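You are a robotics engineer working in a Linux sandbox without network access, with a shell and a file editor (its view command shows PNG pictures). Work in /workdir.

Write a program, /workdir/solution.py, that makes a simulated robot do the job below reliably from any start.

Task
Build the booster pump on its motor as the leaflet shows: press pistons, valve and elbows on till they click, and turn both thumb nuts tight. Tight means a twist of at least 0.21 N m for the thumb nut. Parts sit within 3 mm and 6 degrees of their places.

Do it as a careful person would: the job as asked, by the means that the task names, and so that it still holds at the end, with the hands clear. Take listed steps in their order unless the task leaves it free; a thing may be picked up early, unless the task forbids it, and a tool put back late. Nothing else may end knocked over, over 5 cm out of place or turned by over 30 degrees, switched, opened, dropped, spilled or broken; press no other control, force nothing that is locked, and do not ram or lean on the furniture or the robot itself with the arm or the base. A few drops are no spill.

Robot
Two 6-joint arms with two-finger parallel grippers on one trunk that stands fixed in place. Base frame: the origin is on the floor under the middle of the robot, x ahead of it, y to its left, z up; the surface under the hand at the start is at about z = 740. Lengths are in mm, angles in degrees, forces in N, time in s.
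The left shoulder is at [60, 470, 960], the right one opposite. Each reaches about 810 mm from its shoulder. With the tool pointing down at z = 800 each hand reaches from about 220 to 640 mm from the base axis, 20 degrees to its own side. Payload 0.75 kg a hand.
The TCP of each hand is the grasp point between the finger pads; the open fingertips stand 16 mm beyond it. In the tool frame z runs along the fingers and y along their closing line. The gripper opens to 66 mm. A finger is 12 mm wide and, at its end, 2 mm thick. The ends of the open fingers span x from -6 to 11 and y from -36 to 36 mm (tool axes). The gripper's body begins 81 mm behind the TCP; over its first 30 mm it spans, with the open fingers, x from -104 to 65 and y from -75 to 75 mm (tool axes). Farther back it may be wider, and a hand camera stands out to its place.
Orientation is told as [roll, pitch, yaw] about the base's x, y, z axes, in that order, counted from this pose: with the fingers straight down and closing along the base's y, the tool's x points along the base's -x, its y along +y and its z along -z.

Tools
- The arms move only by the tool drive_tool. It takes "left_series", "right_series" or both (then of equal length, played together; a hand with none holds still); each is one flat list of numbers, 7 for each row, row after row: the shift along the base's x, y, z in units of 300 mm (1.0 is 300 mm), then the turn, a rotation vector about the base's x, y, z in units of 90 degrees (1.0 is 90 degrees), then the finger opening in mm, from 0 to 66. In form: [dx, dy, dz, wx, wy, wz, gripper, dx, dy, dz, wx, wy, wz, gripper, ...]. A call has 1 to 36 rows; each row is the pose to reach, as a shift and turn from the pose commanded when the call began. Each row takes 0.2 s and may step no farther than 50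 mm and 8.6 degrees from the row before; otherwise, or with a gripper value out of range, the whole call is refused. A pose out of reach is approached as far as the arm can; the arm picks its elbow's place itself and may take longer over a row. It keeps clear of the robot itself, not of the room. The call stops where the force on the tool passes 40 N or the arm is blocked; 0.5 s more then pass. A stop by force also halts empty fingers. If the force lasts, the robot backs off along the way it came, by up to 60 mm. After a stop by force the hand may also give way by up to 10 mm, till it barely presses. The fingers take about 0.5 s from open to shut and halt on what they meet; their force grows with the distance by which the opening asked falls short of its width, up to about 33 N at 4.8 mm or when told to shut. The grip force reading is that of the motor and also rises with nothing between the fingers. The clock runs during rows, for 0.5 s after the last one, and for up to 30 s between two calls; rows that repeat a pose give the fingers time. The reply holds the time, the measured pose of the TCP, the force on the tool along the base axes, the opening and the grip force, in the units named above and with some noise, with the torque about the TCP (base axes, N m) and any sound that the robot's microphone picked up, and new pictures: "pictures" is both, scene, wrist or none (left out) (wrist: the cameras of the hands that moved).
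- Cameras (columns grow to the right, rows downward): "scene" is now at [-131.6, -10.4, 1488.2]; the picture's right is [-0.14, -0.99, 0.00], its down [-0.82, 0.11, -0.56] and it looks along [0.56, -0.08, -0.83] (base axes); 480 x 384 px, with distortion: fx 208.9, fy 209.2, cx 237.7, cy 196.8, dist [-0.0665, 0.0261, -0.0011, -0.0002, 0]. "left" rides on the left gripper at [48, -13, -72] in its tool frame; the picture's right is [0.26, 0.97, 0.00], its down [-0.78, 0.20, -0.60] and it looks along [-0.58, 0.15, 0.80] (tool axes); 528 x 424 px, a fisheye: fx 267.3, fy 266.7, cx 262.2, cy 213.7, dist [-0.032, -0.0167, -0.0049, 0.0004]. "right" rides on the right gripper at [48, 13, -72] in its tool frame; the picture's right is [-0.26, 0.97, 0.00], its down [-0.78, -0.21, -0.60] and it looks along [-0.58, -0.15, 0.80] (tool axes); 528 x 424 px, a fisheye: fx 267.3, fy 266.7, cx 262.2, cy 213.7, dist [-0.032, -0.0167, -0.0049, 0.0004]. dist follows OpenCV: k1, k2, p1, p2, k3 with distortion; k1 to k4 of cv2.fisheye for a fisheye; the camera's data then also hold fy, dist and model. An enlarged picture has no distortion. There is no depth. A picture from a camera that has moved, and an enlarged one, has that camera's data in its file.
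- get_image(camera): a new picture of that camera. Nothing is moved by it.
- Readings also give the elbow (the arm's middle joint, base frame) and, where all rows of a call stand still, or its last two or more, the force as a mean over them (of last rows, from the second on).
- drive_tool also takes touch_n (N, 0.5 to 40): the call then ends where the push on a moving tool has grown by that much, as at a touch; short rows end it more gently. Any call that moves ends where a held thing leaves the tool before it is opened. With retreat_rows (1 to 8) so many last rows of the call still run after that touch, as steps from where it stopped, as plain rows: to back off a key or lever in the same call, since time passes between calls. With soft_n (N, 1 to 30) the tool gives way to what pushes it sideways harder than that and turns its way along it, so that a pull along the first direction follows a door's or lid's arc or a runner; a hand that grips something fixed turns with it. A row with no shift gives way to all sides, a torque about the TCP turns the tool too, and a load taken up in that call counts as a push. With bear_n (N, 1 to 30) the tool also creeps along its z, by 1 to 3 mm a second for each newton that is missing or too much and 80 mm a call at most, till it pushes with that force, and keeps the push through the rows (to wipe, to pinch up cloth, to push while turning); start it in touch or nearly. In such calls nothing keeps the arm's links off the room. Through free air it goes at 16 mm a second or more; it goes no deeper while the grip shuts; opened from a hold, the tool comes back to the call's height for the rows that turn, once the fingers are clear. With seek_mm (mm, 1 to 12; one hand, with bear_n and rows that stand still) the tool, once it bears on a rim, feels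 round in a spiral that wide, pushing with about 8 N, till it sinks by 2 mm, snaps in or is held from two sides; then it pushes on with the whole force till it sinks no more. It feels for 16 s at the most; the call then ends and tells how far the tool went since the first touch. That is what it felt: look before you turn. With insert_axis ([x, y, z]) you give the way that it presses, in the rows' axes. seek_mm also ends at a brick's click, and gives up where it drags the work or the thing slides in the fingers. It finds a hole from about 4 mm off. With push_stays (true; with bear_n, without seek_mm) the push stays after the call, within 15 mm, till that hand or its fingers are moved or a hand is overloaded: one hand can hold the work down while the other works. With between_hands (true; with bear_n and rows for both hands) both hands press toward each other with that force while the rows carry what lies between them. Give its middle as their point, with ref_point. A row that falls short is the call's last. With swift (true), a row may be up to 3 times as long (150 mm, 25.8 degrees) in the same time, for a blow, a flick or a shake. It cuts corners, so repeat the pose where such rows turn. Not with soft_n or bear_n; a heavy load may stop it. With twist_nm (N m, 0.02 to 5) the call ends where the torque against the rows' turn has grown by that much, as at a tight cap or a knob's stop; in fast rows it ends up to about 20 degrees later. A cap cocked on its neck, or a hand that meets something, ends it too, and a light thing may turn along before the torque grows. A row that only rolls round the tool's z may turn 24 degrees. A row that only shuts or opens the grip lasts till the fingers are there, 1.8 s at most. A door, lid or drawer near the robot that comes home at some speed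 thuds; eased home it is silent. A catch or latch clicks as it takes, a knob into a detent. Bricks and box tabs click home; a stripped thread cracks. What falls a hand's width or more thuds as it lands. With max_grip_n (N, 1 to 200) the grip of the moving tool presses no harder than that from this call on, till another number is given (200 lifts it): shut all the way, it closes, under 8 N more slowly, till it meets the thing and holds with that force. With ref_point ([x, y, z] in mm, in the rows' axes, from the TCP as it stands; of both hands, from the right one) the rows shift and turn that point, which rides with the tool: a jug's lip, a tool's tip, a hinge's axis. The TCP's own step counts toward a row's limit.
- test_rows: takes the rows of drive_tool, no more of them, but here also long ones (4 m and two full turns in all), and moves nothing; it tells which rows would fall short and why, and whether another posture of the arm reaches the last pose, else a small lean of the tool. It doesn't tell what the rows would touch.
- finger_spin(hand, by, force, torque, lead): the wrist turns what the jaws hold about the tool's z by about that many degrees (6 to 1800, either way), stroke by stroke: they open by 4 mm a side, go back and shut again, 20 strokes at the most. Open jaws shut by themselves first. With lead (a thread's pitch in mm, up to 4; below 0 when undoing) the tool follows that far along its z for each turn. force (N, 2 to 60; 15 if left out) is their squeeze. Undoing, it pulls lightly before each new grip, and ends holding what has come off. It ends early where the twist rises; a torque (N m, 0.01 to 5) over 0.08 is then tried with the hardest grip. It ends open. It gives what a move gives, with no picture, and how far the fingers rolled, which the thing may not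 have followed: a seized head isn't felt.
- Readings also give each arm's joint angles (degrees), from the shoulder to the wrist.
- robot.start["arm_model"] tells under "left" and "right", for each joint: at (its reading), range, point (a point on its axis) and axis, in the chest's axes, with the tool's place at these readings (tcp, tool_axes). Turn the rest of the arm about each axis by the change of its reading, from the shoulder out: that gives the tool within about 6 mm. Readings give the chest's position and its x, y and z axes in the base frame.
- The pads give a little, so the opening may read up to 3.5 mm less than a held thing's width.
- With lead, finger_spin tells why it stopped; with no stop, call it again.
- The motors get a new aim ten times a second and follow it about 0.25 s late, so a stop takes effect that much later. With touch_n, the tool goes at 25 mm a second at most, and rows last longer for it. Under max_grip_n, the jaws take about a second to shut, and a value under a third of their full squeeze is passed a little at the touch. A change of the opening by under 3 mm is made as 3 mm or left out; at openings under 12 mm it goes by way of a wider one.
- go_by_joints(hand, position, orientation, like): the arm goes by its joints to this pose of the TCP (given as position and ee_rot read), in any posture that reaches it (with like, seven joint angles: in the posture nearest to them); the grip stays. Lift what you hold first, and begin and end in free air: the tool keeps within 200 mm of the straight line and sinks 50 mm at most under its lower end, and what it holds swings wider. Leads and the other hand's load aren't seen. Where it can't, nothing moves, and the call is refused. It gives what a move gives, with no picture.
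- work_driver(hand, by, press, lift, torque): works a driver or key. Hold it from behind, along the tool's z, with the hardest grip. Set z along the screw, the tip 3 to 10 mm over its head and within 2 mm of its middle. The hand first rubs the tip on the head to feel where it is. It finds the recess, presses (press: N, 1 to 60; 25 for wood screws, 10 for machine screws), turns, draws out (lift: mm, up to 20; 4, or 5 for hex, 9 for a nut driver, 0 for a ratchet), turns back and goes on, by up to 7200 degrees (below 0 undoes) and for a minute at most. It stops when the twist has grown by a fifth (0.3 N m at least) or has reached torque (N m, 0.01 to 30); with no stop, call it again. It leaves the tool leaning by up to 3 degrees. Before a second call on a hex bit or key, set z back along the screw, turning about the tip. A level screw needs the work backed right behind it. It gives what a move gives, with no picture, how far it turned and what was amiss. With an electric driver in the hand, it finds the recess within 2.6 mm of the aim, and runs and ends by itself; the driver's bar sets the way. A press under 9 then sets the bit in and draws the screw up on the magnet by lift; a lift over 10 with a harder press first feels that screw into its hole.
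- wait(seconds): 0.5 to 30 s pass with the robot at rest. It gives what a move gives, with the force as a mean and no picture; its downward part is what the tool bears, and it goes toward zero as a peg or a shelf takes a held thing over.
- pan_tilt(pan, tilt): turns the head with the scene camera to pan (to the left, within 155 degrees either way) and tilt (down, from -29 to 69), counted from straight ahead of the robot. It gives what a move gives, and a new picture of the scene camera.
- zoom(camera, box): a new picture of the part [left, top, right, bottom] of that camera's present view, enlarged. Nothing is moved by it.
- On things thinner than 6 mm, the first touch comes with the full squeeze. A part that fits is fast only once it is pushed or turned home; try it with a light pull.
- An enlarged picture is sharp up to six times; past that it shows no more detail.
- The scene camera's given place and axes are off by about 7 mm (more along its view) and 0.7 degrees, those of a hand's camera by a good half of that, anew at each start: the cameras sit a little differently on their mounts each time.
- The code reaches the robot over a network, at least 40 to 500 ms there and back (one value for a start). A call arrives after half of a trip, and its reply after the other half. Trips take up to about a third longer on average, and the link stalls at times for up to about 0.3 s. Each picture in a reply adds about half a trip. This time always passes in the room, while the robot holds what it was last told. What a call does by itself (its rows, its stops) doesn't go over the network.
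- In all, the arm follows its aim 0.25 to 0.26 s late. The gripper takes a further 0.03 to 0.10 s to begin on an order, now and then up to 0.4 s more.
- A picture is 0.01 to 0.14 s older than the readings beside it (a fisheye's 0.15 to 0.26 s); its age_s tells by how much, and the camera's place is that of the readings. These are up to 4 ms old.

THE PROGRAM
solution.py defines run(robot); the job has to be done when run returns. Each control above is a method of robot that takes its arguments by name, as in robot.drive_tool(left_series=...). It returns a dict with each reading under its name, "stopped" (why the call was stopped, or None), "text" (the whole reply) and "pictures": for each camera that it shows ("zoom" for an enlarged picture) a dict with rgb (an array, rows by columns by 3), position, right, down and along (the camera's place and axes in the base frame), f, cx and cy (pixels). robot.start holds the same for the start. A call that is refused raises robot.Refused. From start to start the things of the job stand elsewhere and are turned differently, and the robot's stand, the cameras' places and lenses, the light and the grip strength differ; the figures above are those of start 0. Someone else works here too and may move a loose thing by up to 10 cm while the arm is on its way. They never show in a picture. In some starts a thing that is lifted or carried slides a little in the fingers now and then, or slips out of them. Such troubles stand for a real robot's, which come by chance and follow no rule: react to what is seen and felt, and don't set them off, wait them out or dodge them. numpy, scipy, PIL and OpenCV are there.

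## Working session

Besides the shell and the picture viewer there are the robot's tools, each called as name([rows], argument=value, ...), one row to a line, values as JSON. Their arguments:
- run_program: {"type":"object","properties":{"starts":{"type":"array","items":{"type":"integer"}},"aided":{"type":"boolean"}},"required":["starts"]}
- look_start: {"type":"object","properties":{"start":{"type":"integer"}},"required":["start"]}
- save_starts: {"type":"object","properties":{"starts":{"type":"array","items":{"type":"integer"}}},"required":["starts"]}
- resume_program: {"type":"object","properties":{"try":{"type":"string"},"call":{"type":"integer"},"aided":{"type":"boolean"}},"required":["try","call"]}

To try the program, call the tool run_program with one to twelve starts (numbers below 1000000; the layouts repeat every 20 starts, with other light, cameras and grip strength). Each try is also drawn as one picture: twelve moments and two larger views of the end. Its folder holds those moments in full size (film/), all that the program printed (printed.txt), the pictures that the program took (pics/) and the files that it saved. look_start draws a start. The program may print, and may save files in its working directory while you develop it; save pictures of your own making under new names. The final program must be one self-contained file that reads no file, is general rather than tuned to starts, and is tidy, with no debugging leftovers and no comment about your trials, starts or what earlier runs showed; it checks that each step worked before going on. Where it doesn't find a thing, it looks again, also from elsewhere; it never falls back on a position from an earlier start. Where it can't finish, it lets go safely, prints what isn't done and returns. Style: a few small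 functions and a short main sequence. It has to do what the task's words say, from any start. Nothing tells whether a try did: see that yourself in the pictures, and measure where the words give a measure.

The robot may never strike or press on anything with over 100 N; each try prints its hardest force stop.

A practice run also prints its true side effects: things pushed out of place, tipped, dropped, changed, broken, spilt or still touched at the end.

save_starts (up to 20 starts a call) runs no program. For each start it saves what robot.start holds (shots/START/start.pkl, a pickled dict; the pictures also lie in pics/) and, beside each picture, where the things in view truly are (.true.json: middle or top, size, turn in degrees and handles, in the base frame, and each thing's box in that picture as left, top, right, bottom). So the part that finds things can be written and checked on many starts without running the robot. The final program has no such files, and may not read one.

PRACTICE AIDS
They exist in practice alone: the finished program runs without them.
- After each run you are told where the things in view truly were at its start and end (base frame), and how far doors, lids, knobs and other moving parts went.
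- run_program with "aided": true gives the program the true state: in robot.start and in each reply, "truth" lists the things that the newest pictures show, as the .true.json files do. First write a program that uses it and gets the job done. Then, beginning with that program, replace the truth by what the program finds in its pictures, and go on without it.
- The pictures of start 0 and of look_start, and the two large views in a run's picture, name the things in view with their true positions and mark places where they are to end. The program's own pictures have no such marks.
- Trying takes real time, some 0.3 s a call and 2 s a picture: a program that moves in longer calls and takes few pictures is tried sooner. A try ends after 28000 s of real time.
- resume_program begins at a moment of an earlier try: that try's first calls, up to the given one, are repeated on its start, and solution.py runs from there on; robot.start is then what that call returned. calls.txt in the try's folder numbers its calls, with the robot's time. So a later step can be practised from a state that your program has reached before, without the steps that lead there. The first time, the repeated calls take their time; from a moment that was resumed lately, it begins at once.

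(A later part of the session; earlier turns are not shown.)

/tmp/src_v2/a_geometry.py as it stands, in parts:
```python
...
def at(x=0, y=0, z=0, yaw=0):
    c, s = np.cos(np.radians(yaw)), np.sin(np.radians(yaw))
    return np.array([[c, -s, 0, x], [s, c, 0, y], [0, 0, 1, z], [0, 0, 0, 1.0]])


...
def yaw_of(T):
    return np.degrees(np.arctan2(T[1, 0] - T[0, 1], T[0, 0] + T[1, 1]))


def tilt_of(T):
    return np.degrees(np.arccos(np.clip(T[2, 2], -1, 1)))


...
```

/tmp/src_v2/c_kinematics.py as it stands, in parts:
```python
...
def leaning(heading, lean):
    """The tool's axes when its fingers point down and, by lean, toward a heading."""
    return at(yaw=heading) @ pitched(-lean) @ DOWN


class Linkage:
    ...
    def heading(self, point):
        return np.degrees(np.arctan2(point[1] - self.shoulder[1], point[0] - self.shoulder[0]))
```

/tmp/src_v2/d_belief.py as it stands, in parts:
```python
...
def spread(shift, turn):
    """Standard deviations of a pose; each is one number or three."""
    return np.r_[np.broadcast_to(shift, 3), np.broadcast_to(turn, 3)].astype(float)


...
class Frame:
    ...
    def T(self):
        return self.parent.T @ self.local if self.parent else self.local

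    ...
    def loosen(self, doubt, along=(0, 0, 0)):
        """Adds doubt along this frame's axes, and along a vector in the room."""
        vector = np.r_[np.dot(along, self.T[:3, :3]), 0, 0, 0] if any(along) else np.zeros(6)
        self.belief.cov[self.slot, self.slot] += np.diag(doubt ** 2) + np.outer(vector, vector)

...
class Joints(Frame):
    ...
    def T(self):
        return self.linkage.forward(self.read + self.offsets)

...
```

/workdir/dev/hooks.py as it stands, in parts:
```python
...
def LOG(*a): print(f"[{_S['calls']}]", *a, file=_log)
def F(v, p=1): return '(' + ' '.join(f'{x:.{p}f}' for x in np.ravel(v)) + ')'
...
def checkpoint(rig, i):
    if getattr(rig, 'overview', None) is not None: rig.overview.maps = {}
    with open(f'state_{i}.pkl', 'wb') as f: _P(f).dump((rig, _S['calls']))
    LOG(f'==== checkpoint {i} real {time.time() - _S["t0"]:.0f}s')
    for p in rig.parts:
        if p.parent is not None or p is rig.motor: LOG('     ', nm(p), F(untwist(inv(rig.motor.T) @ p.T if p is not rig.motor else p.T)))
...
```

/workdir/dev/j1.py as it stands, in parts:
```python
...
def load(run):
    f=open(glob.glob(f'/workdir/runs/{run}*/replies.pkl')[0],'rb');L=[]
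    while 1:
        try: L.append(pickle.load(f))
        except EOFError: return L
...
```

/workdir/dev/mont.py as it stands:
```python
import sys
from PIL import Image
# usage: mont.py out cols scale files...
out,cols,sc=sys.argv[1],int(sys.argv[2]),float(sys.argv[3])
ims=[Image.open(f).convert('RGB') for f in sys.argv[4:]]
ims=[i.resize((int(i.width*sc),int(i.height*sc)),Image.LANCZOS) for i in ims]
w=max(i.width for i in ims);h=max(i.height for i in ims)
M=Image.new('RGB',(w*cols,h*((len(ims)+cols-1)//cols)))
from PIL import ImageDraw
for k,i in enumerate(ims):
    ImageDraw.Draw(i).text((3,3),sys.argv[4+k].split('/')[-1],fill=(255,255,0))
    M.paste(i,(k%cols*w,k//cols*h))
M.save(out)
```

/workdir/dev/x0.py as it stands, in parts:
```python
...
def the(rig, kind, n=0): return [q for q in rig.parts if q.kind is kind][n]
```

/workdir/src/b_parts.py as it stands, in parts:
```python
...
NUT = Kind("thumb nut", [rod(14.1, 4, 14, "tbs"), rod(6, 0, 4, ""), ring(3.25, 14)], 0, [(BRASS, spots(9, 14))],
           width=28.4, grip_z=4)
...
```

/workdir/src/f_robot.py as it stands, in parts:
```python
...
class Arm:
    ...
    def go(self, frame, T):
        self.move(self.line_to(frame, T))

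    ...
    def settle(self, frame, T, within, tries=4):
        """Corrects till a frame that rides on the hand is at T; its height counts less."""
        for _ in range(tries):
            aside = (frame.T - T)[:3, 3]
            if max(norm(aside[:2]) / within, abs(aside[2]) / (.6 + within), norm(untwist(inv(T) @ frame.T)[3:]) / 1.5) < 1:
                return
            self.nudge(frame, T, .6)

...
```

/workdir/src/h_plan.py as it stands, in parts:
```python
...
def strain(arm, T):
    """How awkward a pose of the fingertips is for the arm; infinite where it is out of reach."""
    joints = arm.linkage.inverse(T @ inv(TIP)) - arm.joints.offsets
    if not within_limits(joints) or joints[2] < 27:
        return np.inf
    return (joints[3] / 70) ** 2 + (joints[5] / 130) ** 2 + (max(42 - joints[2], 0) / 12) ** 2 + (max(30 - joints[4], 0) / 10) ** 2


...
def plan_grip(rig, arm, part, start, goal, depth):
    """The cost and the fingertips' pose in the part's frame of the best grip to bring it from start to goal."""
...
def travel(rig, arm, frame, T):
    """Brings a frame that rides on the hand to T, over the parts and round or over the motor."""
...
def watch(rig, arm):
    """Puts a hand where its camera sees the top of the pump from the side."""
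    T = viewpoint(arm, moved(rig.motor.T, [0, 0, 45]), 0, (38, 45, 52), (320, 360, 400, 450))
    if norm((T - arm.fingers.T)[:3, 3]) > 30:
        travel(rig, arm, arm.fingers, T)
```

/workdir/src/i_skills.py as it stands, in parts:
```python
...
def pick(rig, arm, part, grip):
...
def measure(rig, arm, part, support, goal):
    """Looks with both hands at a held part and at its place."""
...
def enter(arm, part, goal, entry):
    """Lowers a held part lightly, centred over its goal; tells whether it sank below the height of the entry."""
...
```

```bash
cd /workdir && cat src/g_rig.py src/h_plan.py src/i_skills.py src/z_main.py
```

```text
# ---------------------------------------------------------------- seeing

SORTS = {BEARING: 1, WOBBLE: 1, HOUSING: 1, DIAPHRAGM: 1, PISTON: 4, VALVE_PLATE: 1, VALVE: 1, GASKET: 1, HEAD: 1, NUT: 2, ELBOW: 2}
BENCH = (470, -50), (250, 510)
FITS = .5


def corners_of(middle, half):
    return np.array(list(itertools.product(*zip(np.subtract(middle, half), np.add(middle, half)))))


class Rig:
    """The robot, with all that it believes of itself and the parts."""

    def __init__(self, robot):
        self.robot, self.belief, self.parts, self.heard = robot, Belief(), [], ""
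        self.left, self.right = self.arms = Arm(self, "left"), Arm(self, "right")
        self.scene = Camera(self, "scene", None, camera_pose(robot.start["pictures"]["scene"]), spread((6, 6, 9), .6))
        self.motor = None

    def call(self, tool, **arguments):
        reply = getattr(self.robot, tool)(**arguments)
        for arm in self.arms:
            arm.take(reply)
        self.heard += str(reply.get("heard", ""))
        return reply

    def other(self, arm):
        return self.left if arm is self.right else self.right

    def hiders(self, camera, thing):
        """What may stand between a camera and a thing."""
        view, place = inv(camera.T), thing.T[:3, 3]
        return [(view @ other.T, other.solids, .8 if isinstance(other, Fingers) else -.25)
                for other in self.parts + [arm.fingers for arm in self.arms]
                if other is not thing and norm(other.T[:3, 3] - place) < (400 if isinstance(other, Fingers) else 130)]

    def locate(self, picture, camera, thing, least=FITS):
        """Fits a thing to a picture and takes that in, if it fits."""
        T, H = thing.seen_from(camera)
        fit = picture.fit(thing.solids, T, H @ self.belief.cov @ H.T + np.diag(spread(.1, .05) ** 2), self.hiders(camera, thing))
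        if fit.merit >= least:
            self.belief.learn(H, fit.information, fit.pull)
        return fit.merit >= least

    def doubt(self, camera, thing):
        """By how many mm a thing may lie beside where a camera expects it."""
        H = thing.seen_from(camera)[1][:3]
        return np.sqrt(np.trace(H @ self.belief.cov @ H.T))


def spot_parts(rig, picture, camera, wanted, place, extent):
    """Searches a picture for so many parts of each kind; gives their kinds and poses in the camera's frame."""
    found = sorted(((score, kind, fit.T) for kind in wanted for score, fit in search(picture, camera.T, kind, place, extent)),
                   key=lambda each: -each[0])
    taken, spotted = [(part.kind, inv(camera.T) @ part.T) for part in rig.parts], []
    for score, kind, T in found:
        behind = 1.2 * moved(T, [[0, 0, kind.height / 2]])
        covered = any(solid.hides(moved(inv(there), behind), inv(there)[:3, 3], 2)[0]
                      for other, there in taken + spotted for solid in other.solids)
        if score > .35 and not covered and sum(each is kind for each, _ in spotted) < wanted[kind]:
            spotted.append((kind, T))
    return spotted


def adopt(rig, picture, camera, part, T, height_doubt):
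    """Takes in that a part stands upright where a picture shows it."""
    part.put(camera, T, spread(1.5, 2))
    part.loosen(spread(0, 0), .02 * (part.T - camera.T)[:3, 3])
    rig.locate(picture, camera, part)
    part.ride_on(None)
    part.expect(None, at(*part.T[:2, 3], TABLE_Z + part.kind.rests, yaw_of(part.T)), spread((999, 999, height_doubt), (.15, .15, 999)))


def survey(rig):
    """Finds the motor and all the parts with the scene camera."""
    picture = rig.scene.panorama(corners_of((*BENCH[0], TABLE_Z + 25), (*BENCH[1], 25)))
    for wanted in ({MOTOR: 1}, SORTS):
        for kind, T in spot_parts(rig, picture, rig.scene, wanted, *BENCH):
            rig.parts.append(Part(rig.belief, kind))
            adopt(rig, picture, rig.scene, rig.parts[-1], T, .5)
    rig.motor = rig.parts[0]
    rig.label = label_side(picture, rig.scene, rig.motor)
    rig.overview = picture


def label_side(picture, camera, motor):
    """Evidence that the label is on the motor's -y side (above 0) or opposite (below 0)."""
    T, votes = motor.seen_from(camera)[0], 0
    eye = inv(T)[:2, 3]
    for side, angle in itertools.product((-1, 1), np.radians(np.arange(-36, 37, 6))):
        outward = side * np.array([np.sin(angle), -np.cos(angle)])
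        points = np.array([[*outward * 33.8, z] for z in (-38, -44, -60, -66, -78, -84)])
        if outward @ eye > .5 * norm(eye) and picture.in_view(points, T, motor.solids, ()).all():
            light = picture.sample(picture.pixels(moved(T, points))[None])[0].mean(1) + 10
            votes += side * np.clip(np.log(np.median(light[:4]) / light[4:].mean()) - .45, -.45, .45)
    return votes


def viewpoint(arm, target, turn, leans, distances):
    """A pose of the fingertips from which the hand's camera looks past them at a point."""
    mount = arm.camera.seen_from(arm.fingers)[0]
    for distance, lean in itertools.product(distances, leans):
        axes = leaning(arm.linkage.heading(target) + turn, lean)
        T = at(*target) @ axes @ at(*-moved(mount, np.array([0, -.28, .96]) * distance))
        if strain(arm, T) < 5:
            return T
    raise Trouble(f"the {arm.side} hand finds no place to look from")


def calibrate(rig, arm):
    """Learns the errors of an arm and its camera from the motor and the hand's own fingers."""
    camera, motor = arm.camera, rig.motor
    rig.locate(camera.picture(moved(arm.fingers.T, corners_of((0, 0, -14), (12, 42, 18)))), camera, arm.fingers, .4)
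    seen = 0
    for turn, leans in ((0, (20, 30, 40, 50)), (-35, (5, 15, 25, 40, 55)), (35, (25, 35, 45, 55)), (0, (45, 55)), (20, (10, 25, 40, 55))):
        travel(rig, arm, arm.fingers, viewpoint(arm, moved(motor.T, [0, 0, 0]), turn, leans, (270, 320, 380, 450)))
        picture = camera.picture(moved(motor.T, MOTOR.skin[MOTOR.skin[:, 2] > -90]), 10 + 1.5 * rig.doubt(camera, motor))
        if rig.locate(picture, camera, motor):
            seen += 1
            rig.label += label_side(picture, camera, motor)
        if seen == 4:
            return
    if seen < 2:
        raise Trouble(f"the {arm.side} hand's camera does not find the motor")


# ---------------------------------------------------------------- planning

CLEAR_Z = FLANGE_Z + STUD_TIP + 20
LEANS = np.arange(0, 47, 5.)


def strain(arm, T):
    """How awkward a pose of the fingertips is for the arm; infinite where it is out of reach."""
    joints = arm.linkage.inverse(T @ inv(TIP)) - arm.joints.offsets
    if not within_limits(joints) or joints[2] < 27:
        return np.inf
    return (joints[3] / 70) ** 2 + (joints[5] / 130) ** 2 + (max(42 - joints[2], 0) / 12) ** 2 + (max(30 - joints[4], 0) / 10) ** 2


def clearance(T, opening, points):
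    """How near the gripper comes to some points or the table, with its fingertips at T."""
    solids, near = gripper(opening), moved(inv(T), points)
    body = min(moved(T, solid.skin)[:, 2].min() for solid in solids[4:]) - TABLE_Z - TRAY_DEPTH - 8
    near = near[norm(near - [0, 0, -60], axis=1) < 150]
    return min([body] + [solid.distance(near).min() for solid in solids if len(near)])


def obstacles(rig, part):
    return np.vstack([moved(other.T, other.kind.skin) for other in rig.parts if other is not part])


def cost(arm, T, rise, opening, points):
    """How badly the fingertips go to T from some way above it."""
    total = max(strain(arm, T), strain(arm, at(z=rise) @ T))
    if np.isfinite(total):
        room = clearance(T, opening, points)
        total += np.inf if room < .3 else 6 / room
    return total


def grip_pose(heading, lean, depth, wall=0, contact=3.5):
    """The fingertips' pose in a part's frame, with their lowest corner at depth and their pads across its axis."""
    rim = np.vstack([np.linspace(FINGER[i], FINGER[j], 100) for i, j in ((4, 0), (0, 1), (1, 5))])
    rim = moved(leaning(0, lean), rim)
    ahead = rim[rim[:, 2] <= rim[:, 2].min() + contact, 0]
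    return at(yaw=heading) @ at(-(ahead.min() + ahead.max()) / 2, wall, depth - rim[:, 2].min()) @ leaning(0, lean)


def turns(kind):
    """The turns after which a part is the same again."""
    return [at(yaw=yaw) for yaw in np.arange(0, 360, kind.period or 10)]


def best_turn(arm, kind, T, grip, rise, opening, points):
    """The cost and the pose of the easiest of a part's like poses."""
    return min(((cost(arm, T @ turn @ grip, rise, opening, points), T @ turn) for turn in turns(kind)), key=lambda each: each[0])


def plan_grip(rig, arm, part, start, goal, depth):
    """The cost and the fingertips' pose in the part's frame of the best grip to bring it from start to goal."""
    kind, points, best = part.kind, obstacles(rig, part), (np.inf, None)
    for lean, heading, wall in itertools.product(LEANS, kind.headings, kind.walls):
        grip = grip_pose(heading, lean, depth, wall)
        total, turned = best_turn(arm, kind, start, grip, 60, kind.ajar + 5, points)
        total += (lean / 30) ** 2 + (wrap(heading, 90) / 25) ** 2 * (kind.period > 90)
        if total < best[0]:
            total += best_turn(arm, kind, goal, grip, max(CLEAR_Z + 10 - goal[2, 3], 30) if goal[2, 3] > 800 else 50, kind.ajar, points)[0]
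            best = min(best, (total, inv(start) @ turned @ grip), key=lambda each: each[0])
    return best


def travel(rig, arm, frame, T):
    """Brings a frame that rides on the hand to T, over the parts and round or over the motor."""
    def floor(place):
        away = norm(place[:2] - rig.motor.T[:2, 3]) if rig.motor else np.inf
        return np.interp(away, (135, 230), (CLEAR_Z, TABLE_Z + 62))

    start = frame.T
    if start[2, 3] < floor(start[:3, 3]) - 8:
        arm.go(frame, at(z=floor(start[:3, 3]) - start[2, 3]) @ start)
    over = at(z=max(floor(T[:3, 3]) - T[2, 3], 0)) @ T
    arm.move(arm.swing_to(frame, over, floor))
    if over[2, 3] > T[2, 3]:
        arm.go(frame, T)


def park(rig, arm):
    travel(rig, arm, arm.fingers, at(380, arm.linkage.shoulder[1], 990) @ leaning(0, 10))


def watch(rig, arm):
    """Puts a hand where its camera sees the top of the pump from the side."""
    T = viewpoint(arm, moved(rig.motor.T, [0, 0, 45]), 0, (38, 45, 52), (320, 360, 400, 450))
    if norm((T - arm.fingers.T)[:3, 3]) > 30:
        travel(rig, arm, arm.fingers, T)


# ---------------------------------------------------------------- picking and placing

def look_at(rig, camera, things, points, border=10):
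    """Takes one picture of some points and fits some things to it; tells which of them fitted."""
    picture = camera.picture(points, border)
    return [rig.locate(picture, camera, thing, .4 if isinstance(thing, Fingers) else FITS) for thing in things]


def around(rig, camera, part):
    half = part.kind.radius + 2 + 2 * rig.doubt(camera, part)
    return moved(part.T, np.vstack([np.c_[compass(45) * half, np.full(8, z)] for z in (0, part.kind.height)]))


def pick(rig, arm, part, grip):
    kind, fingers = part.kind, arm.fingers
    arm.opening = min(kind.ajar + 5, 66)
    travel(rig, arm, fingers, at(z=50 + kind.height / 2) @ part.T @ grip)
    if not look_at(rig, arm.camera, [part], around(rig, arm.camera, part))[0]:
        raise Trouble(f"the {kind.name} is not where it was")
    arm.go(fingers, at(z=kind.height - kind.grip_z + 12) @ part.T @ grip)
    tips = moved(fingers.T, corners_of((0, 0, -6), (6, arm.opening / 2 + 3, 6)))
    if not look_at(rig, arm.camera, [part, fingers], np.vstack([around(rig, arm.camera, part), tips]))[0]:
        raise Trouble(f"the {kind.name} is not where it was")
    arm.settle(fingers, at(z=kind.height - kind.grip_z + 6) @ part.T @ grip, 2, 3)
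    arm.go(fingers, at(z=1) @ part.T @ grip)
    arm.settle(fingers, part.T @ grip, 1)
    arm.grip(kind.shut)
    if not (kind.shut or kind.width) - 4.5 < fingers.opening < kind.width + 2.5:
        raise Trouble(f"the {kind.name} is not between the fingers")
    part.ride_on(fingers)
    part.loosen(spread(.8, 1.5))
    arm.held = part
    arm.go(part, at(z=45) @ part.T)


def measure(rig, arm, part, support, goal):
    """Looks with both hands at a held part and at its place."""
    points = np.vstack([moved(part.T, part.kind.skin), moved(goal, part.kind.skin)])
    points = corners_of((points.min(0) + points.max(0)) / 2, np.ptp(points, axis=0) / 2)
    things = [part, support] + [rig.motor] * (support is not rig.motor)
    pictures = [(each.camera, each.camera.picture(points, 15)) for each in (arm, rig.other(arm))]
    return [[rig.locate(picture, camera, thing) for thing in things] for camera, picture in pictures]


def enter(arm, part, goal, entry):
    """Lowers a held part lightly, centred over its goal; tells whether it sank below the height of the entry."""
    rest, blocked, before = arm.rest(), 0, 0
    for _ in range(16):
        *aside, height = (part.T - goal)[:3, 3]
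        if entry + 1.5 < height < before - 1:
            rest = arm.rest()
        blocked, before = blocked + (arm.load(rest) > 4.5), height
        if height < entry - 2.5 or blocked > 2:
            break
        sink = max(height - entry - 2, 2.5 if norm(aside) < .7 or height < entry else .3)
        arm.nudge(part, at(z=height - min(sink, .7 * (6 - arm.load(rest)))) @ goal, .5)
    return height < entry - 2.5, rest


def slide(arm, part, goal, end, rest):
    """Lowers a part along what guides it, to the height end or till it meets something."""
    height = (part.T - goal)[2, 3]
    while (part.T - goal)[2, 3] > end + .5 and height > end - 6 and arm.load(rest) < 6:
        height -= np.clip(((part.T - goal)[2, 3] - end) / 2, 3, 10)
        arm.follow(arm.line_to(part, at(z=height) @ goal), free=False)


def place(rig, arm, part, support, seat, entry):
    kind = part.kind
    turn = inv(support.T @ seat) @ best_turn(arm, kind, support.T @ seat, inv(part.local), entry + 20, kind.ajar, obstacles(rig, part))[1]

    def goal(height):
        return at(z=height) @ support.T @ seat @ turn

    travel(rig, arm, part, goal(entry + 26))
    part.loosen(spread(1, 2))
    for aside in [(0, 0)] * 2 + list(1.2 * compass(90)):
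        for height in (15, 7):
            arm.go(part, goal(entry + height))
            arm.settle(part, goal(entry + height), 2.5)
            measure(rig, arm, part, support, goal(entry - kind.height))
        entered, rest = enter(arm, part, at(*aside) @ goal(0), entry)
        if entered:
            slide(arm, part, goal(0), max(0, 1 - kind.grip_z), rest)
            return goal, rest
        arm.relax(rest)
        part.loosen(spread(.5, 1.5))
    raise Trouble(f"the {kind.name} does not go on")


def release(rig, arm, part, support, T):
    arm.grip(part.kind.ajar)
    arm.held = None
    part.put(support, inv(support.T) @ T, spread((.6, .6, .2), (.1, .1, 1)))
    arm.go(arm.fingers, at(z=30) @ arm.fingers.T)
    look_at(rig, arm.camera, [support, part], around(rig, arm.camera, part))


def press(rig, arm, rest, most=30, done=lambda: False):
    rig.heard = ""
    for want in (*range(6, most, 4), most, most):
        if rig.heard or done():
            return True
        arm.bear(rest, want)
    return False


def fit_part(rig, kind, support, seat, entry, clicks=False):
    part = next(p for p in rig.parts if p.kind is kind and p.parent is None)
    plans = [(*plan_grip(rig, arm, part, part.T, support.T @ seat, kind.grip_z), arm) for arm in rig.arms]
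    total, grip, arm = min(plans, key=lambda each: each[0])
    if grip is None:
        raise Trouble(f"no grip for the {kind.name}")
    watch(rig, rig.other(arm))
    pick(rig, arm, part, grip)
    goal, rest = place(rig, arm, part, support, seat, entry)
    if clicks or kind.radius < 30:
        press(rig, arm, rest, done=lambda: not clicks and (part.T - goal(0))[2, 3] < 1)
    arm.relax(rest)
    release(rig, arm, part, support, goal(0))
    return part


# ---------------------------------------------------------------- the job

def prepare(rig):
    for arm in rig.arms:
        park(rig, arm)
    survey(rig)
    for arm in rig.arms:
        calibrate(rig, arm)
        watch(rig, arm)
    if rig.label < 0:
        rig.motor.ride_on(None)
        A = carried(at(yaw=180))
        rig.motor.local = rig.motor.local @ at(yaw=180)
        rig.belief.cov[rig.motor.slot] = A @ rig.belief.cov[rig.motor.slot]
        rig.belief.cov[:, rig.motor.slot] = rig.belief.cov[:, rig.motor.slot] @ A.T


STEPS = [(BEARING, MOTOR, at(), 10.7), (WOBBLE, MOTOR, at(z=4), 8), (HOUSING, MOTOR, at(), STUD_TIP),
         (DIAPHRAGM, MOTOR, at(z=20), STUD_TIP - 20), *((PISTON, DIAPHRAGM, at(x, y, 3), 6, True) for x, y in PEGS),
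         (VALVE_PLATE, MOTOR, at(z=23), STUD_TIP - 23), (VALVE, VALVE_PLATE, at(z=15), 6, True),
         (GASKET, MOTOR, at(z=38), STUD_TIP - 38), (HEAD, MOTOR, at(z=40), STUD_TIP - 40)]


def do_step(rig, kind, on, *more):
    fit_part(rig, kind, next(p for p in rig.parts if p.kind is on), *more)


def run(robot):
    rig = Rig(robot)
    prepare(rig)
    for step in STEPS:
        do_step(rig, *step)
```

```bash
cd /workdir && cat dev/build.py dev/hooks.py dev/x0.py dev/sl.sh dev/lg.sh dev/ed.py dev/fake.py dev/p2.py
```

```text
"""python3 dev/build.py final | dev [cfg python] [extra file]"""
import glob,sys
s=''.join(open(f).read().rstrip('\n')+'\n\n\n' for f in sorted(glob.glob('/workdir/src/*.py'))).rstrip('\n')+'\n'
if sys.argv[1]=='dev':
    s+=open('/workdir/dev/hooks.py').read().replace('#CFG','CFG.update(%s)'%(sys.argv[2] if len(sys.argv)>2 else ''))
    for f in sys.argv[3:]: s+=open(f).read()
compile(s,'solution.py','exec');open('/workdir/solution.py','w').write(s)

# ================= dev hooks
import pickle, time, traceback, os, sys, io
np.set_printoptions(precision=2, suppress=True, linewidth=250)
CFG = dict(stop=99, resume=None, draw=True)
#CFG
_S = dict(calls=0, pic=None, n=0, clock=0, t0=time.time())
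_log = open('log.txt', 'w', buffering=1)
_fits = open('fits.pkl', 'wb')
def LOG(*a): print(f"[{_S['calls']}]", *a, file=_log)
def F(v, p=1): return '(' + ' '.join(f'{x:.{p}f}' for x in np.ravel(v)) + ')'
class Rec:
    def __init__(s, robot): s.r = robot; s.start = robot.start; s.Refused = robot.Refused; s.f = open('replies.pkl', 'wb'); s.dump('start', {}, robot.start)
    def dump(s, name, kw, o):
        o2 = dict(o); o2['pictures'] = {k: {**p, 'rgb': cv2.imencode('.png', np.asarray(p['rgb']), [cv2.IMWRITE_PNG_COMPRESSION, 1])[1]} for k, p in (o.get('pictures') or {}).items()}
        pickle.dump((name, kw, o2), s.f); s.f.flush()
    def __getattr__(s, name):
        def f(**kw):
            o = getattr(s.r, name)(**kw); _S['calls'] += 1; _S['clock'] = o.get('clock', _S['clock']); s.dump(name, kw, o)
            if o.get('truth'): _S['truth'] = o['truth']
            if o.get('stopped'): LOG('STOPPED', o['stopped'])
            for k in o:
                if any(w in k for w in ('sound', 'reach', 'heard', 'short', 'micro')): LOG('KEY', k, o[k])
            for l in o['text'].split('\n'):
                if any(w in l for w in ('click', 'thud', 'crack', 'slid', 'left the')): LOG('TEXT', l)
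            return o
        return f
def wrap_(owner, name, before=None, after=None):
    g = owner if isinstance(owner, dict) else None
    if g is not None and name not in g: return
    if g is None and not hasattr(owner, name): return
    orig = g[name] if g is not None else getattr(owner, name)
    def f(*a, **k):
        b = before(*a, **k) if before else None
        r = orig(*a, **k)
        if after: after(r, b, *a, **k)
        return r
    if g is not None: g[name] = f
    else: setattr(owner, name, f)
def nm(t): return t.kind.name if hasattr(t, 'kind') else type(t).__name__
def _flush():
    if _S['pic'] is not None and CFG['draw']: cv2.imwrite(f"fit_{_S['picn']:04d}.jpg", _S['im'][..., ::-1], [cv2.IMWRITE_JPEG_QUALITY, 88])
def _overlay(pic, solids, T, others):
    if pic is not _S['pic']: _S['pic'] = pic; _S['picn'] = getattr(pic, 'number', _S['calls']); _S['im'] = pic.image.clip(0, 255).astype(np.uint8)
    P, t = pic.outline(solids, T, others)
    if len(P):
        uv, n = pic.project(P, t, T); close = max(1, .2 * pic.f / T[2, 3]); d, g = pic.nearest_edges(uv, n, 2 * close)
        for u, ok in zip(uv, (g > 0) & (abs(d) < close)): cv2.circle(_S['im'], tuple((u * 16).astype(int).tolist()), 16, (0, 255, 0) if ok else (255, 0, 0), -1, cv2.LINE_AA, 4)
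    _flush(); return len(P)
wrap_(Picture, '__init__', after=lambda r, b, s, *a, **k: setattr(s, 'number', _S['calls']))
wrap_(Picture, 'fit', after=lambda r, b, s, solids, T, cov, others=(): _S.update(fit=(r, solids, T, cov, others)))
def _loc(r, b, rig, pic, cam, thing, *a, **k):
    if 'fit' not in _S: return
    fit, solids, T, cov, others = _S.pop('fit'); n = _overlay(pic, solids, fit.T, others)
    if r and hasattr(thing, 'kind'): _P(_fits).dump((pic.number, thing.kind, fit.T, fit.share, others)); _fits.flush()
    d = untwist(inv(T) @ fit.T); d[:3] = thing.T[:3, :3] @ d[:3]
    LOG(f"  fit p{pic.number} {cam.name:5} {nm(thing):13} {'ok ' if r else 'BAD'} sh {fit.share:.2f} me {fit.merit:.2f} n {n} d", F(d), 'sd', F(np.sqrt(np.diag(cov))), f'{time.time() - b:.1f}s')
wrap_(Rig, 'locate', before=lambda *a, **k: time.time(), after=_loc)
def _line(r, b, arm, frame, T, *a, **k): _S['aim'] = (frame, T)
wrap_(Arm, 'nudge', before=lambda arm, frame, T, *a: _line(0, 0, arm, frame, T)); wrap_(Arm, 'line_to', after=_line); wrap_(Arm, 'swing_to', after=_line)
def _send(r, b, arm, aims, **k):
    s = ''
    if _S.get('aim'):
        fr, T = _S.pop('aim'); s = f"{nm(fr)} to {F(T[:3, 3])} err {F((fr.T - T)[:3, 3])} rot {F(untwist(fr.T @ inv(T))[3:])}"
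    else: s = f"tips {F(arm.fingers.T[:3, 3])}"
    LOG(f"{arm.side[0].upper()} t{_S['clock']:.0f} n{len(aims)}", s, 'F', F(arm.force), 'M', F(arm.torque, 2), f'g {arm.fingers.opening}', 'q', F(arm.joints.read, 0), k or '')
wrap_(Arm, 'send', after=_send)
G = globals()
wrap_(G, 'plan_grip', after=lambda r, b, rig, arm, part, *a, **k: LOG('plan', arm.side, nm(part), f'{r[0]:.1f}', '' if r[1] is None else f'lean {180 - tilt_of(r[1]):.0f}'))
wrap_(G, 'calibrate', after=lambda r, b, rig, arm: LOG('offsets', F(arm.joints.offsets, 2), 'label', rig.label, 'motor', F(untwist(rig.motor.T), 1)))
for _n in 'enter slide pick place release press measure travel'.split():
    wrap_(G, _n, before=lambda *a, _n=_n, **k: LOG('--', _n) if _n != 'travel' else None)
class _P(pickle.Pickler):
    def persistent_id(s, o):
        if isinstance(o, Rec): return 'robot'
        if isinstance(o, Kind): return 'K' + o.name
        if isinstance(o, type) and G.get(o.__name__) is o and o.__module__ == Rig.__module__: return 'C' + o.__name__
        if isinstance(o, list):
            for k in G.values():
                if isinstance(k, Kind) and k.solids is o: return 'S' + k.name
class _U(pickle.Unpickler):
    def persistent_load(s, i):
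        if i == 'robot': return s.robot
        if i[0] == 'C': return G[i[1:]]
        k = next(k for k in G.values() if isinstance(k, Kind) and k.name == i[1:]); return k if i[0] == 'K' else k.solids
def checkpoint(rig, i):
    if getattr(rig, 'overview', None) is not None: rig.overview.maps = {}
    with open(f'state_{i}.pkl', 'wb') as f: _P(f).dump((rig, _S['calls']))
    LOG(f'==== checkpoint {i} real {time.time() - _S["t0"]:.0f}s')
    for p in rig.parts:
        if p.parent is not None or p is rig.motor: LOG('     ', nm(p), F(untwist(inv(rig.motor.T) @ p.T if p is not rig.motor else p.T)))
def run(robot):
    robot = Rec(robot)
    try:
        if CFG['resume']:
            u = _U(open(f"/workdir/runs/{CFG['resume'][0]}/state_{CFG['resume'][1]}.pkl", 'rb')); u.robot = robot; rig, _S['calls'] = u.load(); first = CFG['resume'][1]
        else:
            rig = Rig(robot); prepare(rig); first = 0
        _S['rig'] = rig
        if 'pre' in G: pre(rig)
        for i in range(first, len(STEPS) + 1):
            checkpoint(rig, i)
            if i >= min(CFG['stop'], len(STEPS)): break
            LOG('==== step', i, STEPS[i][0].name); do_step(rig, *STEPS[i])
        if 'extra' in G: extra(rig)
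    except Exception as e:
        LOG(traceback.format_exc()); print('EXC', repr(e)[:300])
def snap(cam, pts, name, border=10):
    p = cam.picture(pts, border); cv2.imwrite(name + '.png', p.image.clip(0, 255).astype(np.uint8)[..., ::-1]); return p
def the(rig, kind, n=0): return [q for q in rig.parts if q.kind is kind][n]
#!/bin/bash
# short log
/workdir/dev/lg.sh $1 $2 $3 200 | grep -v "^\[[0-9]*\]       " | grep -v "fit.*motor.* ok\|fit.*motor.* n 0" | sed -E 's/ to \([^)]*\)//; s/ t[0-9]+//; s/   fit//; s/ +/ /g' | cut -c1-130
#!/bin/bash
# lg.sh run from to : compact log
awk -v a=$2 -v b=$3 '{n=$1; gsub(/[\[\]]/,"",n); if ((n+0>=a && n+0<=b) || $1 !~ /^\[/) print}' /workdir/runs/$1*/log.txt | sed -E 's/ q \([^)]*\)//; s/ M \([^)]*\)//; s/ [0-9.]+s$//; s/\{.max_grip_n.: 200\}//; s/ sd \(.*//; s/ n[0-9]+ / /' | cut -c1-${4:-150}
def sub(f,a,b,n=1):
    f='/workdir/'+f;s=open(f).read();assert a in s,(f,a);assert n==0 or s.count(a)==n,(f,a,s.count(a));open(f,'w').write(s.replace(a,b))
def between(f,a,b,new):
    f='/workdir/'+f;s=open(f).read();i=s.index(a);j=s.index(b,i+1) if b else len(s);open(f,'w').write(s[:i]+new+s[j:])
from lib import *
class FakeRobot:
    def __init__(s,n): s.start=pickle.load(open(f'/workdir/shots/{n}/start.pkl','rb'))
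NAMES={k.name:k for k in KINDS};NAMES['pump motor']=MOTOR;NAMES['pump elbow']=ELBOW
def all_things(n):
    T={}
    for c in ('scene','left','right'):
        for t in json.load(open(f'/workdir/shots/{n}/pics/000_{c}.true.json'))['things']: T[(t['name'],tuple(t['centre']))]=t
    return list(T.values())
def true_pose(t):
    k=NAMES[t['name']];T=at(*t['centre'][:2],TABLE_Z+k.rests,t['yaw'])
    return T@at(-9.8) if k is ELBOW else T
REF=None
def fake_rig(n):
    rig=Rig(FakeRobot(n));things=all_things(n)
    things.sort(key=lambda t:KINDS.index(NAMES[t['name']]))
    for t in things:
        p=Part(rig.belief,NAMES[t['name']]);p.put(None,true_pose(t),spread(0,0));rig.parts.append(p)
    e=rig.parts[-1];p=Part(rig.belief,ELBOW);p.put(None,e.T@at(58,30),spread(0,0));rig.parts.append(p)
    rig.motor=rig.parts[0];return rig
if __name__=='__main__':
    for n in range(20):
        r=fake_rig(n);print(n,len(r.parts),collections.Counter(SORTS)-collections.Counter(p.kind for p in r.parts) and [k.name for k in (collections.Counter(SORTS)-collections.Counter(p.kind for p in r.parts)).elements()])
from fake import *
for n in range(20):
    rig=fake_rig(n);s=f'{n:2}'
    for x in STUDS:
      for arm in rig.arms:
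        T=rig.motor.T@at(x,0,58);h=arm.linkage.heading(T[:3,3]);best=[]
        for lean in LEANS:
            g=grip_pose(0,lean,4);ok=[d for d in range(-160,161,10) if max(strain(arm,at(*T[:3,3]+[0,0,z],h+d)@g) for z in (0,16))<7]
            run=0
            while 0 in ok and run+10 in ok and -run-10 in ok: run+=10
            best.append((2*run,-lean))
        r,l=max(best);s+=f'  {arm.side[0]} D{norm((T[:3,3]-arm.linkage.shoulder)[:2]):.0f} {r:3d}/{-l:2.0f}'
      s+=' |'
    print(s)
```

```bash
cd /workdir && cat > dev/x1.py <<'EOF'
def extra(rig):
    arm=rig.right;part=the(rig,NUT);support=rig.motor;seat=at(42,0,58);entry=15.5
    total,grip=plan_grip(rig,arm,part,part.T,support.T@seat,4)
    watch(rig,rig.left);pick(rig,arm,part,grip)
    lean=180-tilt_of(inv(part.local))
    place_=(support.T@seat)[:3,3];h=arm.linkage.heading(place_)
    g=inv(part.local);gh=yaw_of(g@inv(leaning(0,lean)))
    def goal(z,d): return at(*(support.T@seat)[:3,3]+[0,0,z],h+d-gh)
    ok=[d for d in range(-160,161,10) if strain(arm,goal(15,d)@g)<7];LOG('lean',lean,'ok',ok)
    d0=min(max(ok),60)
    travel(rig,arm,part,goal(entry+26,d0));part.loosen(spread(1,2))
    for height in (15,7):
        arm.go(part,goal(entry+height,d0));arm.settle(part,goal(entry+height,d0),2.5)
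        measure(rig,arm,part,support,goal(entry-14,d0))
    entered,rest=enter(arm,part,goal(0,d0),entry)
    LOG('entered',entered,F((part.T-goal(0,d0))[:3,3]))
    measure(rig,arm,part,support,goal(entry-14,d0));LOG('after look',F((part.T-goal(0,d0))[:3,3]))
    rig.x=dict(h=h,gh=gh,d0=d0,rest=rest,lean=lean,ok=ok)
    checkpoint(rig,13)
EOF
python3 dev/build.py dev "stop=12,resume=('029_start0',12)" dev/x0.py dev/x1.py
```

```text
(no output)
```

resume_program(try="029_start0", call=598)

```text
start 0: the program ran to its end; ended at 925 s after 29 calls; force stops 0; side effects: bp nut1 is still touched; picture: runs/030_start0/film.png
truly, at the start (base frame, mm): pump motor middle [400.0, 9.0, 832.0], turned -31.0 degrees; cam bearing middle [345.0, -252.0, 750.0], turned 2.0 degrees; wobble plate middle [484.0, -285.0, 752.0], turned 2.0 degrees; drive housing middle [312.0, 335.0, 754.0], turned 1.0 degrees; diaphragm middle [314.0, 231.0, 756.0], turned 1.0 degrees; valve plate middle [438.0, 337.0, 754.0], turned 1.0 degrees; head gasket middle [440.0, 233.0, 753.0], turned 1.0 degrees; pump head middle [452.0, -212.0, 762.0], turned 2.0 degrees; piston middle [293.0, -202.0, 749.0], turned -88.0 degrees; piston middle [295.0, -254.0, 749.0], turned -88.0 degrees; piston middle [297.0, -306.0, 749.0], turned -88.0 degrees; piston middle [299.0, -358.0, 749.0], turned -88.0 degrees; outlet valve middle [343.0, -200.0, 750.0], turned -88.0 degrees; thumb nut middle [347.0, -304.0, 751.0], turned 92.0 degrees; pump elbow middle [410.0, -293.0, 761.0], turned -88.0 degrees; thumb nut middle [349.0, -356.0, 751.0], turned 92.0 degrees
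truly, at the end (base frame, mm): pump motor middle [400.0, 9.0, 832.0], turned -31.0 degrees; drive housing middle [400.0, 9.0, 862.0], turned -31.0 degrees; diaphragm middle [400.0, 10.0, 876.0], turned -31.0 degrees; valve plate middle [400.0, 10.0, 885.0], turned -31.0 degrees; head gasket middle [401.0, 9.0, 892.0], turned -31.0 degrees; pump head middle [401.0, 9.0, 911.0], turned -31.0 degrees; outlet valve middle [400.0, 10.0, 896.0], turned -122.0 degrees; thumb nut middle [347.0, -304.0, 751.0], turned 92.0 degrees; pump elbow middle [410.0, -293.0, 761.0], turned -88.0 degrees; thumb nut middle [436.0, -13.0, 929.0], turned 124.0 degrees; pump elbow middle [442.0, -350.0, 761.0], turned -88.0 degrees; pump leaflet middle [683.0, 62.0, 873.0], turned -92.0 degrees; pump fittings tray middle [394.0, -277.0, 748.0], turned -88.0 degrees; pump plate tray middle [374.0, 286.0, 748.0], turned -89.0 degrees
```

```bash
cd /workdir && dev/sl.sh 030 598 700 | tail -42; ls runs/030_start0/*.jpg
```

```text
[598] ==== checkpoint 12 real
[598] plan right thumb nut 2.6 lean 15
[598] -- pick
[599] R Fingers err (1.2 2.2 9.1) rot (0.7 -0.2 0.3) F (-2.9 -6.6 -2.0) g 36.9 
[601] R Fingers err (-21.9 -8.6 5.2) rot (0.7 -0.7 -4.6) F (2.4 0.2 -1.4) g 36.9 
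[602] p602 right thumb nut ok sh 0.58 me 0.57 n 145 d (0.8 0.7 -0.9 0.0 -0.0 0.0)
[603] R Fingers err (-2.4 -2.3 -1.6) rot (0.2 -0.1 -0.0) F (-2.9 0.2 1.1) g 36.9 
[604] p604 right thumb nut ok sh 0.57 me 0.57 n 143 d (0.0 0.6 -0.9 -0.0 0.0 -0.0)
[604] p604 right Fingers ok sh 0.83 me 0.82 n 115 d (0.1 0.2 -0.1 -0.0 0.0 -0.0)
[605] R Fingers err (-1.0 -0.5 2.1) rot (0.4 -0.2 -0.0) F (-1.6 -0.9 1.2) g 36.9 
[606] R Fingers err (-0.6 0.6 -0.3) rot (0.1 -0.2 -0.1) F (-1.8 -0.1 1.0) g 36.9 
[607] R tips (355.4 -350.2 749.7) F (-2.8 -0.2 2.5) g 27.4 
[608] R thumb nut err (0.5 0.7 -1.1) rot (0.1 0.3 0.3) F (0.4 0.4 -3.1) g 27.4 
[608] lean 14.845779557711012 ok [-50, -40, -30, -20, -10, 0, 10, 20, 30, 40, 50]
[609] R thumb nut err (0.7 -0.6 -0.1) rot (-0.4 0.2 -0.2) F (-0.2 0.5 -3.5) g 27.4 
[610] R thumb nut err (7.6 6.9 -7.9) rot (0.8 -0.9 -1.2) F (0.2 0.2 0.4) g 27.4 
[611] R thumb nut err (3.1 0.3 -0.6) rot (0.5 -0.7 -0.1) F (4.7 4.9 0.5) g 26.2 
[612] R thumb nut err (-6.7 -3.7 -5.1) rot (-1.2 1.3 0.5) F (-3.4 -3.5 -1.8) g 26.2 
[613] R thumb nut err (-0.8 0.5 -2.2) rot (0.1 -0.0 0.1) F (-0.3 0.8 -2.2) g 26.2 
[613] -- measure
[615] p614 right thumb nut ok sh 0.59 me 0.58 n 112 d (0.3 0.9 0.9 3.1 -1.3 0.0)
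[615] p615 left thumb nut BAD sh 0.41 me 0.41 n 95 d (-0.3 -0.8 0.8 0.1 -0.0 -0.0)
[616] R thumb nut err (2.7 2.2 6.5) rot (1.0 -1.0 -0.5) F (-0.5 -1.6 0.8) g 26.2 
[617] R thumb nut err (0.3 -0.7 -7.4) rot (-0.6 0.3 -0.2) F (4.9 5.0 4.2) g 26.2 
[618] R thumb nut err (-1.6 0.7 14.7) rot (1.0 -0.7 0.3) F (-1.1 -1.7 -0.7) g 26.2 
[619] R thumb nut err (-1.5 -2.4 -15.3) rot (-1.8 1.0 -0.1) F (-0.3 -1.3 5.2) g 26.2 
[620] R thumb nut err (-0.5 0.9 -5.7) rot (-0.4 0.2 -0.3) F (0.9 2.0 -1.6) g 26.2 
[620] -- measure
[622] p621 right thumb nut ok sh 0.56 me 0.56 n 112 d (0.0 0.1 0.1 0.0 -0.1 0.1)
[622] p621 right motor BAD sh 0.00 me 0.00 n 10 d (0.0 -0.0 0.0 0.0 0.0 0.0)
[622] p622 left thumb nut BAD sh 0.29 me 0.26 n 92 d (-0.3 -1.6 1.9 -0.1 0.1 -0.2)
[622] -- enter
[623] R thumb nut err (0.0 0.4 3.8) rot (-0.0 -0.3 -0.2) F (3.5 3.6 -1.9) g 26.2 
[624] R thumb nut err (1.3 -0.0 8.2) rot (0.2 -0.8 0.4) F (-2.2 -2.4 0.2) g 26.2 
[625] R thumb nut err (-1.7 -1.7 -17.6) rot (-1.4 1.1 0.2) F (1.5 2.7 -0.5) g 26.2 
[625] entered True (-1.7 -1.7 5.2)
[625] -- measure
[627] p626 right thumb nut ok sh 0.51 me 0.51 n 112 d (0.0 0.0 0.1 -0.0 -0.0 0.1)
[627] p626 right motor BAD sh 0.00 me 0.00 n 6 d (-0.0 0.0 -0.0 -0.0 0.0 -0.0)
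[627] p627 left thumb nut BAD sh 0.29 me 0.28 n 98 d (-0.6 0.3 -1.3 -0.0 -0.0 0.0)
[627] after look (-1.7 -1.7 5.2)
[627] ==== checkpoint 13 real
runs/030_start0/fit_0602.jpg
runs/030_start0/fit_0604.jpg
runs/030_start0/fit_0614.jpg
runs/030_start0/fit_0615.jpg
runs/030_start0/fit_0621.jpg
runs/030_start0/fit_0622.jpg
runs/030_start0/fit_0626.jpg
runs/030_start0/fit_0627.jpg
```

```bash
cd /workdir && cat dev/j1.py; grep -E "^\[(609|61[0-9]|62[0-5])\] R" runs/030_start0/log.txt | sed -E 's/thumb nut//' | cut -c1-200; python3 dev/mont.py /tmp/m.jpg 4 0.66 runs/030_start0/fit_06{02,04,14,15,21,22,26,27}.jpg
```

```text
from lib import *
def load(run):
    f=open(glob.glob(f'/workdir/runs/{run}*/replies.pkl')[0],'rb');L=[]
    while 1:
        try: L.append(pickle.load(f))
        except EOFError: return L
def rp(o,s): return pose(Rotation.from_euler('xyz',o[s+'_ee_rot'],degrees=True).as_matrix(),o[s+'_position'])@DOWN
def series(run,side):
    L=load(run);lk=Linkage([60,470 if side=='left' else -470,960]);out=[]
    C=rp(L[0][2],side);C[:3,:3]=DOWN[:3,:3]
    for i,(n,kw,o) in enumerate(L):
        if side+'_position' not in o: continue
        rows=kw.get(side+'_series');path=[]
        if rows:
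            for r in np.reshape(rows,(-1,7)):
                path.append(pose(Rotation.from_rotvec(r[3:6]*90,degrees=True).as_matrix()@C[:3,:3],C[:3,3]+r[:3]*300))
            C=path[-1]
        q=lk.inverse(rp(o,side));J=lk.jacobian(q);R=lk.forward(q)[:3,:3]
        tau=np.degrees((R@J[:3]).T@o[side+'_ft_force'])/1000+(R@J[3:]).T@o[side+'_torque']
        out.append(dict(i=i,t=o['clock'],q=q,c=lk.inverse(C),n=len(path),tau=tau,name=n))
    return out
if __name__=='__main__':
    S=series('009',sys.argv[1])
    for a,b in zip(S,S[1:]):
        if int(sys.argv[2])<=b['i']<=int(sys.argv[3]):
            print(b['i'],f"{b['t']-a['t']:.1f} n{b['n']}",' | '.join(f"{b['c'][j]-a['c'][j]:5.2f} {b['q'][j]-a['q'][j]:5.2f} {b['c'][j]-b['q'][j]:5.2f} {b['tau'][j]:5.1f}" for j in (0,1,2,4)))
[609] R t902 n3  to (355.6 -350.8 802.0) err (0.7 -0.6 -0.1) rot (-0.4 0.2 -0.2) F (-0.2 0.5 -3.5) M (0.03 -0.09 -0.05) g 27.4 q (15 9 131 19 39 -87) 
[610] R t908 n24  to (439.6 -6.6 950.6) err (7.6 6.9 -7.9) rot (0.8 -0.9 -1.2) F (0.2 0.2 0.4) M (0.02 0.03 0.01) g 27.4 q (48 57 17 7 97 -53) 
[611] R t909 n2  to (439.6 -6.6 939.6) err (3.1 0.3 -0.6) rot (0.5 -0.7 -0.1) F (4.7 4.9 0.5) M (0.20 -0.22 -0.02) g 26.2 q (48 51 29 8 92 -55) 
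[612] R t910 n1  to (439.6 -6.6 939.6) err (-6.7 -3.7 -5.1) rot (-1.2 1.3 0.5) F (-3.4 -3.5 -1.8) M (0.07 -0.10 0.01) g 26.2 q (48 51 30 8 94 -55) 
[613] R t911 n1  to (439.6 -6.6 939.6) err (-0.8 0.5 -2.2) rot (0.1 -0.0 0.1) F (-0.3 0.8 -2.2) M (-0.08 0.07 0.04) g 26.2 q (48 51 29 8 92 -55) 
[616] R t914 n3  to (439.5 -6.6 931.6) err (2.7 2.2 6.5) rot (1.0 -1.0 -0.5) F (-0.5 -1.6 0.8) M (0.09 -0.01 0.01) g 26.2 q (49 59 15 5 101 -52) 
[617] R t915 n1  to (439.5 -6.6 931.6) err (0.3 -0.7 -7.4) rot (-0.6 0.3 -0.2) F (4.9 5.0 4.2) M (0.04 0.00 0.03) g 26.2 q (49 59 15 5 101 -53) 
[618] R t917 n1  to (439.5 -6.6 931.6) err (-1.6 0.7 14.7) rot (1.0 -0.7 0.3) F (-1.1 -1.7 -0.7) M (0.04 -0.08 -0.06) g 26.2 q (49 58 14 6 102 -53) 
[619] R t918 n1  to (439.5 -6.6 931.6) err (-1.5 -2.4 -15.3) rot (-1.8 1.0 -0.1) F (-0.3 -1.3 5.2) M (-0.10 0.15 0.02) g 26.2 q (49 61 13 5 103 -52) 
[620] R t919 n1  to (439.5 -6.6 931.6) err (-0.5 0.9 -5.7) rot (-0.4 0.2 -0.3) F (0.9 2.0 -1.6) M (-0.10 0.06 -0.05) g 26.2 q (49 60 15 5 101 -52) 
[623] R t922 n1  to (439.5 -6.6 925.7) err (0.0 0.4 3.8) rot (-0.0 -0.3 -0.2) F (3.5 3.6 -1.9) M (-0.07 0.13 -0.02) g 26.2 q (49 58 17 5 100 -53) 
[624] R t923 n1  to (439.5 -6.6 926.6) err (1.3 -0.0 8.2) rot (0.2 -0.8 0.4) F (-2.2 -2.4 0.2) M (0.05 -0.07 -0.01) g 26.2 q (49 59 14 5 101 -53) 
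[625] R t924 n1  to (439.5 -6.6 931.9) err (-1.7 -1.7 -17.6) rot (-1.4 1.1 0.2) F (1.5 2.7 -0.5) M (-0.08 0.04 -0.02) g 26.2 q (49 60 15 5 102 -53) 
```

View /tmp/m.jpg

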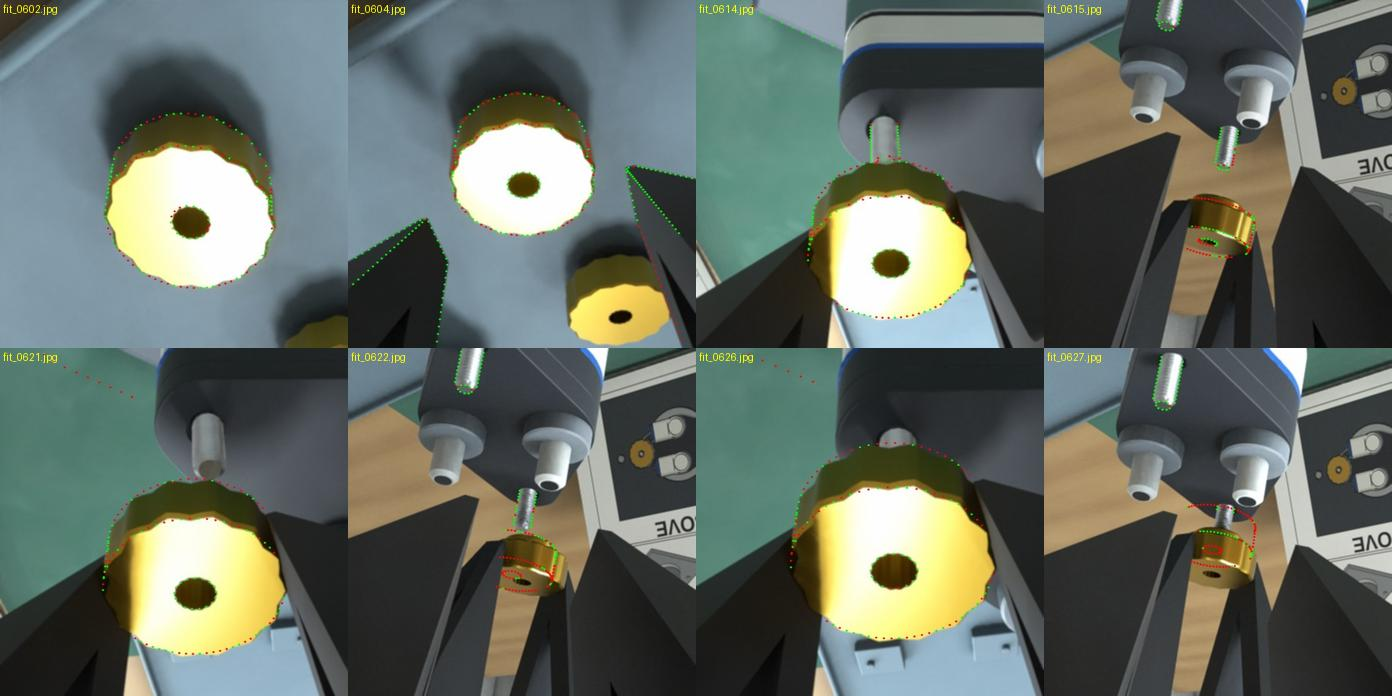

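```bash
cd /workdir && cat dev/lib.py; cat > /tmp/a.py <<'EOF'
import sys;sys.path.insert(0,'/workdir/dev')
from j1 import *
L=load('030')
def im(i): return cv2.imdecode(L[i-598][2]['pictures']['zoom']['rgb'],1)[...,::-1]
a=im(615)[260:430,190:360];b=im(622)[250:420,210:380];c=im(604)[100:390,120:410]
o=np.hstack([cv2.resize(x,(460,460),interpolation=cv2.INTER_CUBIC) for x in (a,b,c)])
o=(255*(o/255.)**.7).astype(np.uint8)
cv2.imwrite('/tmp/m.jpg',o)
EOF
python3 /tmp/a.py
```

```text
import glob,pickle,json,sys,time,os
from PIL import Image
for _f in sorted(glob.glob('/workdir/src/*.py')): exec(compile(open(_f).read(),_f,'exec'))
np.set_printoptions(precision=2,suppress=True,linewidth=200)
def loadpic(f):
    f=f.rsplit('.',1)[0];p=json.load(open(f+'.json'));p['rgb']=np.array(Image.open(f+'.png').convert('RGB'));return p
def overlay(im,pic,solids,T,others=(),sc=1):
    P,t=pic.outline(solids,T,others)
    if not len(P): return
    uv,n=pic.project(P,t,T);close=max(1,.2*pic.f/T[2,3]);d,g=pic.nearest_edges(uv,n,2*close)
    for u,ok in zip(uv,(g>0)&(abs(d)<close)): cv2.circle(im,tuple((((u+.5)*sc-.5)*16).astype(int).tolist()),14,(0,255,0) if ok else (255,0,0),-1,cv2.LINE_AA,4)
def canvas(pic,sc=1): return cv2.resize(pic.image.clip(0,255).astype(np.uint8),None,fx=sc,fy=sc,interpolation=cv2.INTER_CUBIC)
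def save(name,ims,cols):
    h=max(i.shape[0] for i in ims);w=max(i.shape[1] for i in ims);M=np.zeros((h*((len(ims)+cols-1)//cols),w*cols,3),np.uint8)
    for k,i in enumerate(ims): M[k//cols*h:k//cols*h+i.shape[0],k%cols*w:k%cols*w+i.shape[1]]=i
    cv2.imwrite(name,M[...,::-1])
KINDS=[MOTOR,BEARING,WOBBLE,HOUSING,DIAPHRAGM,PISTON,VALVE_PLATE,VALVE,GASKET,HEAD,NUT,ELBOW]
def truths(n): return json.load(open(f'/workdir/shots/{n%20}/pics/000_scene.true.json'))['things']
```

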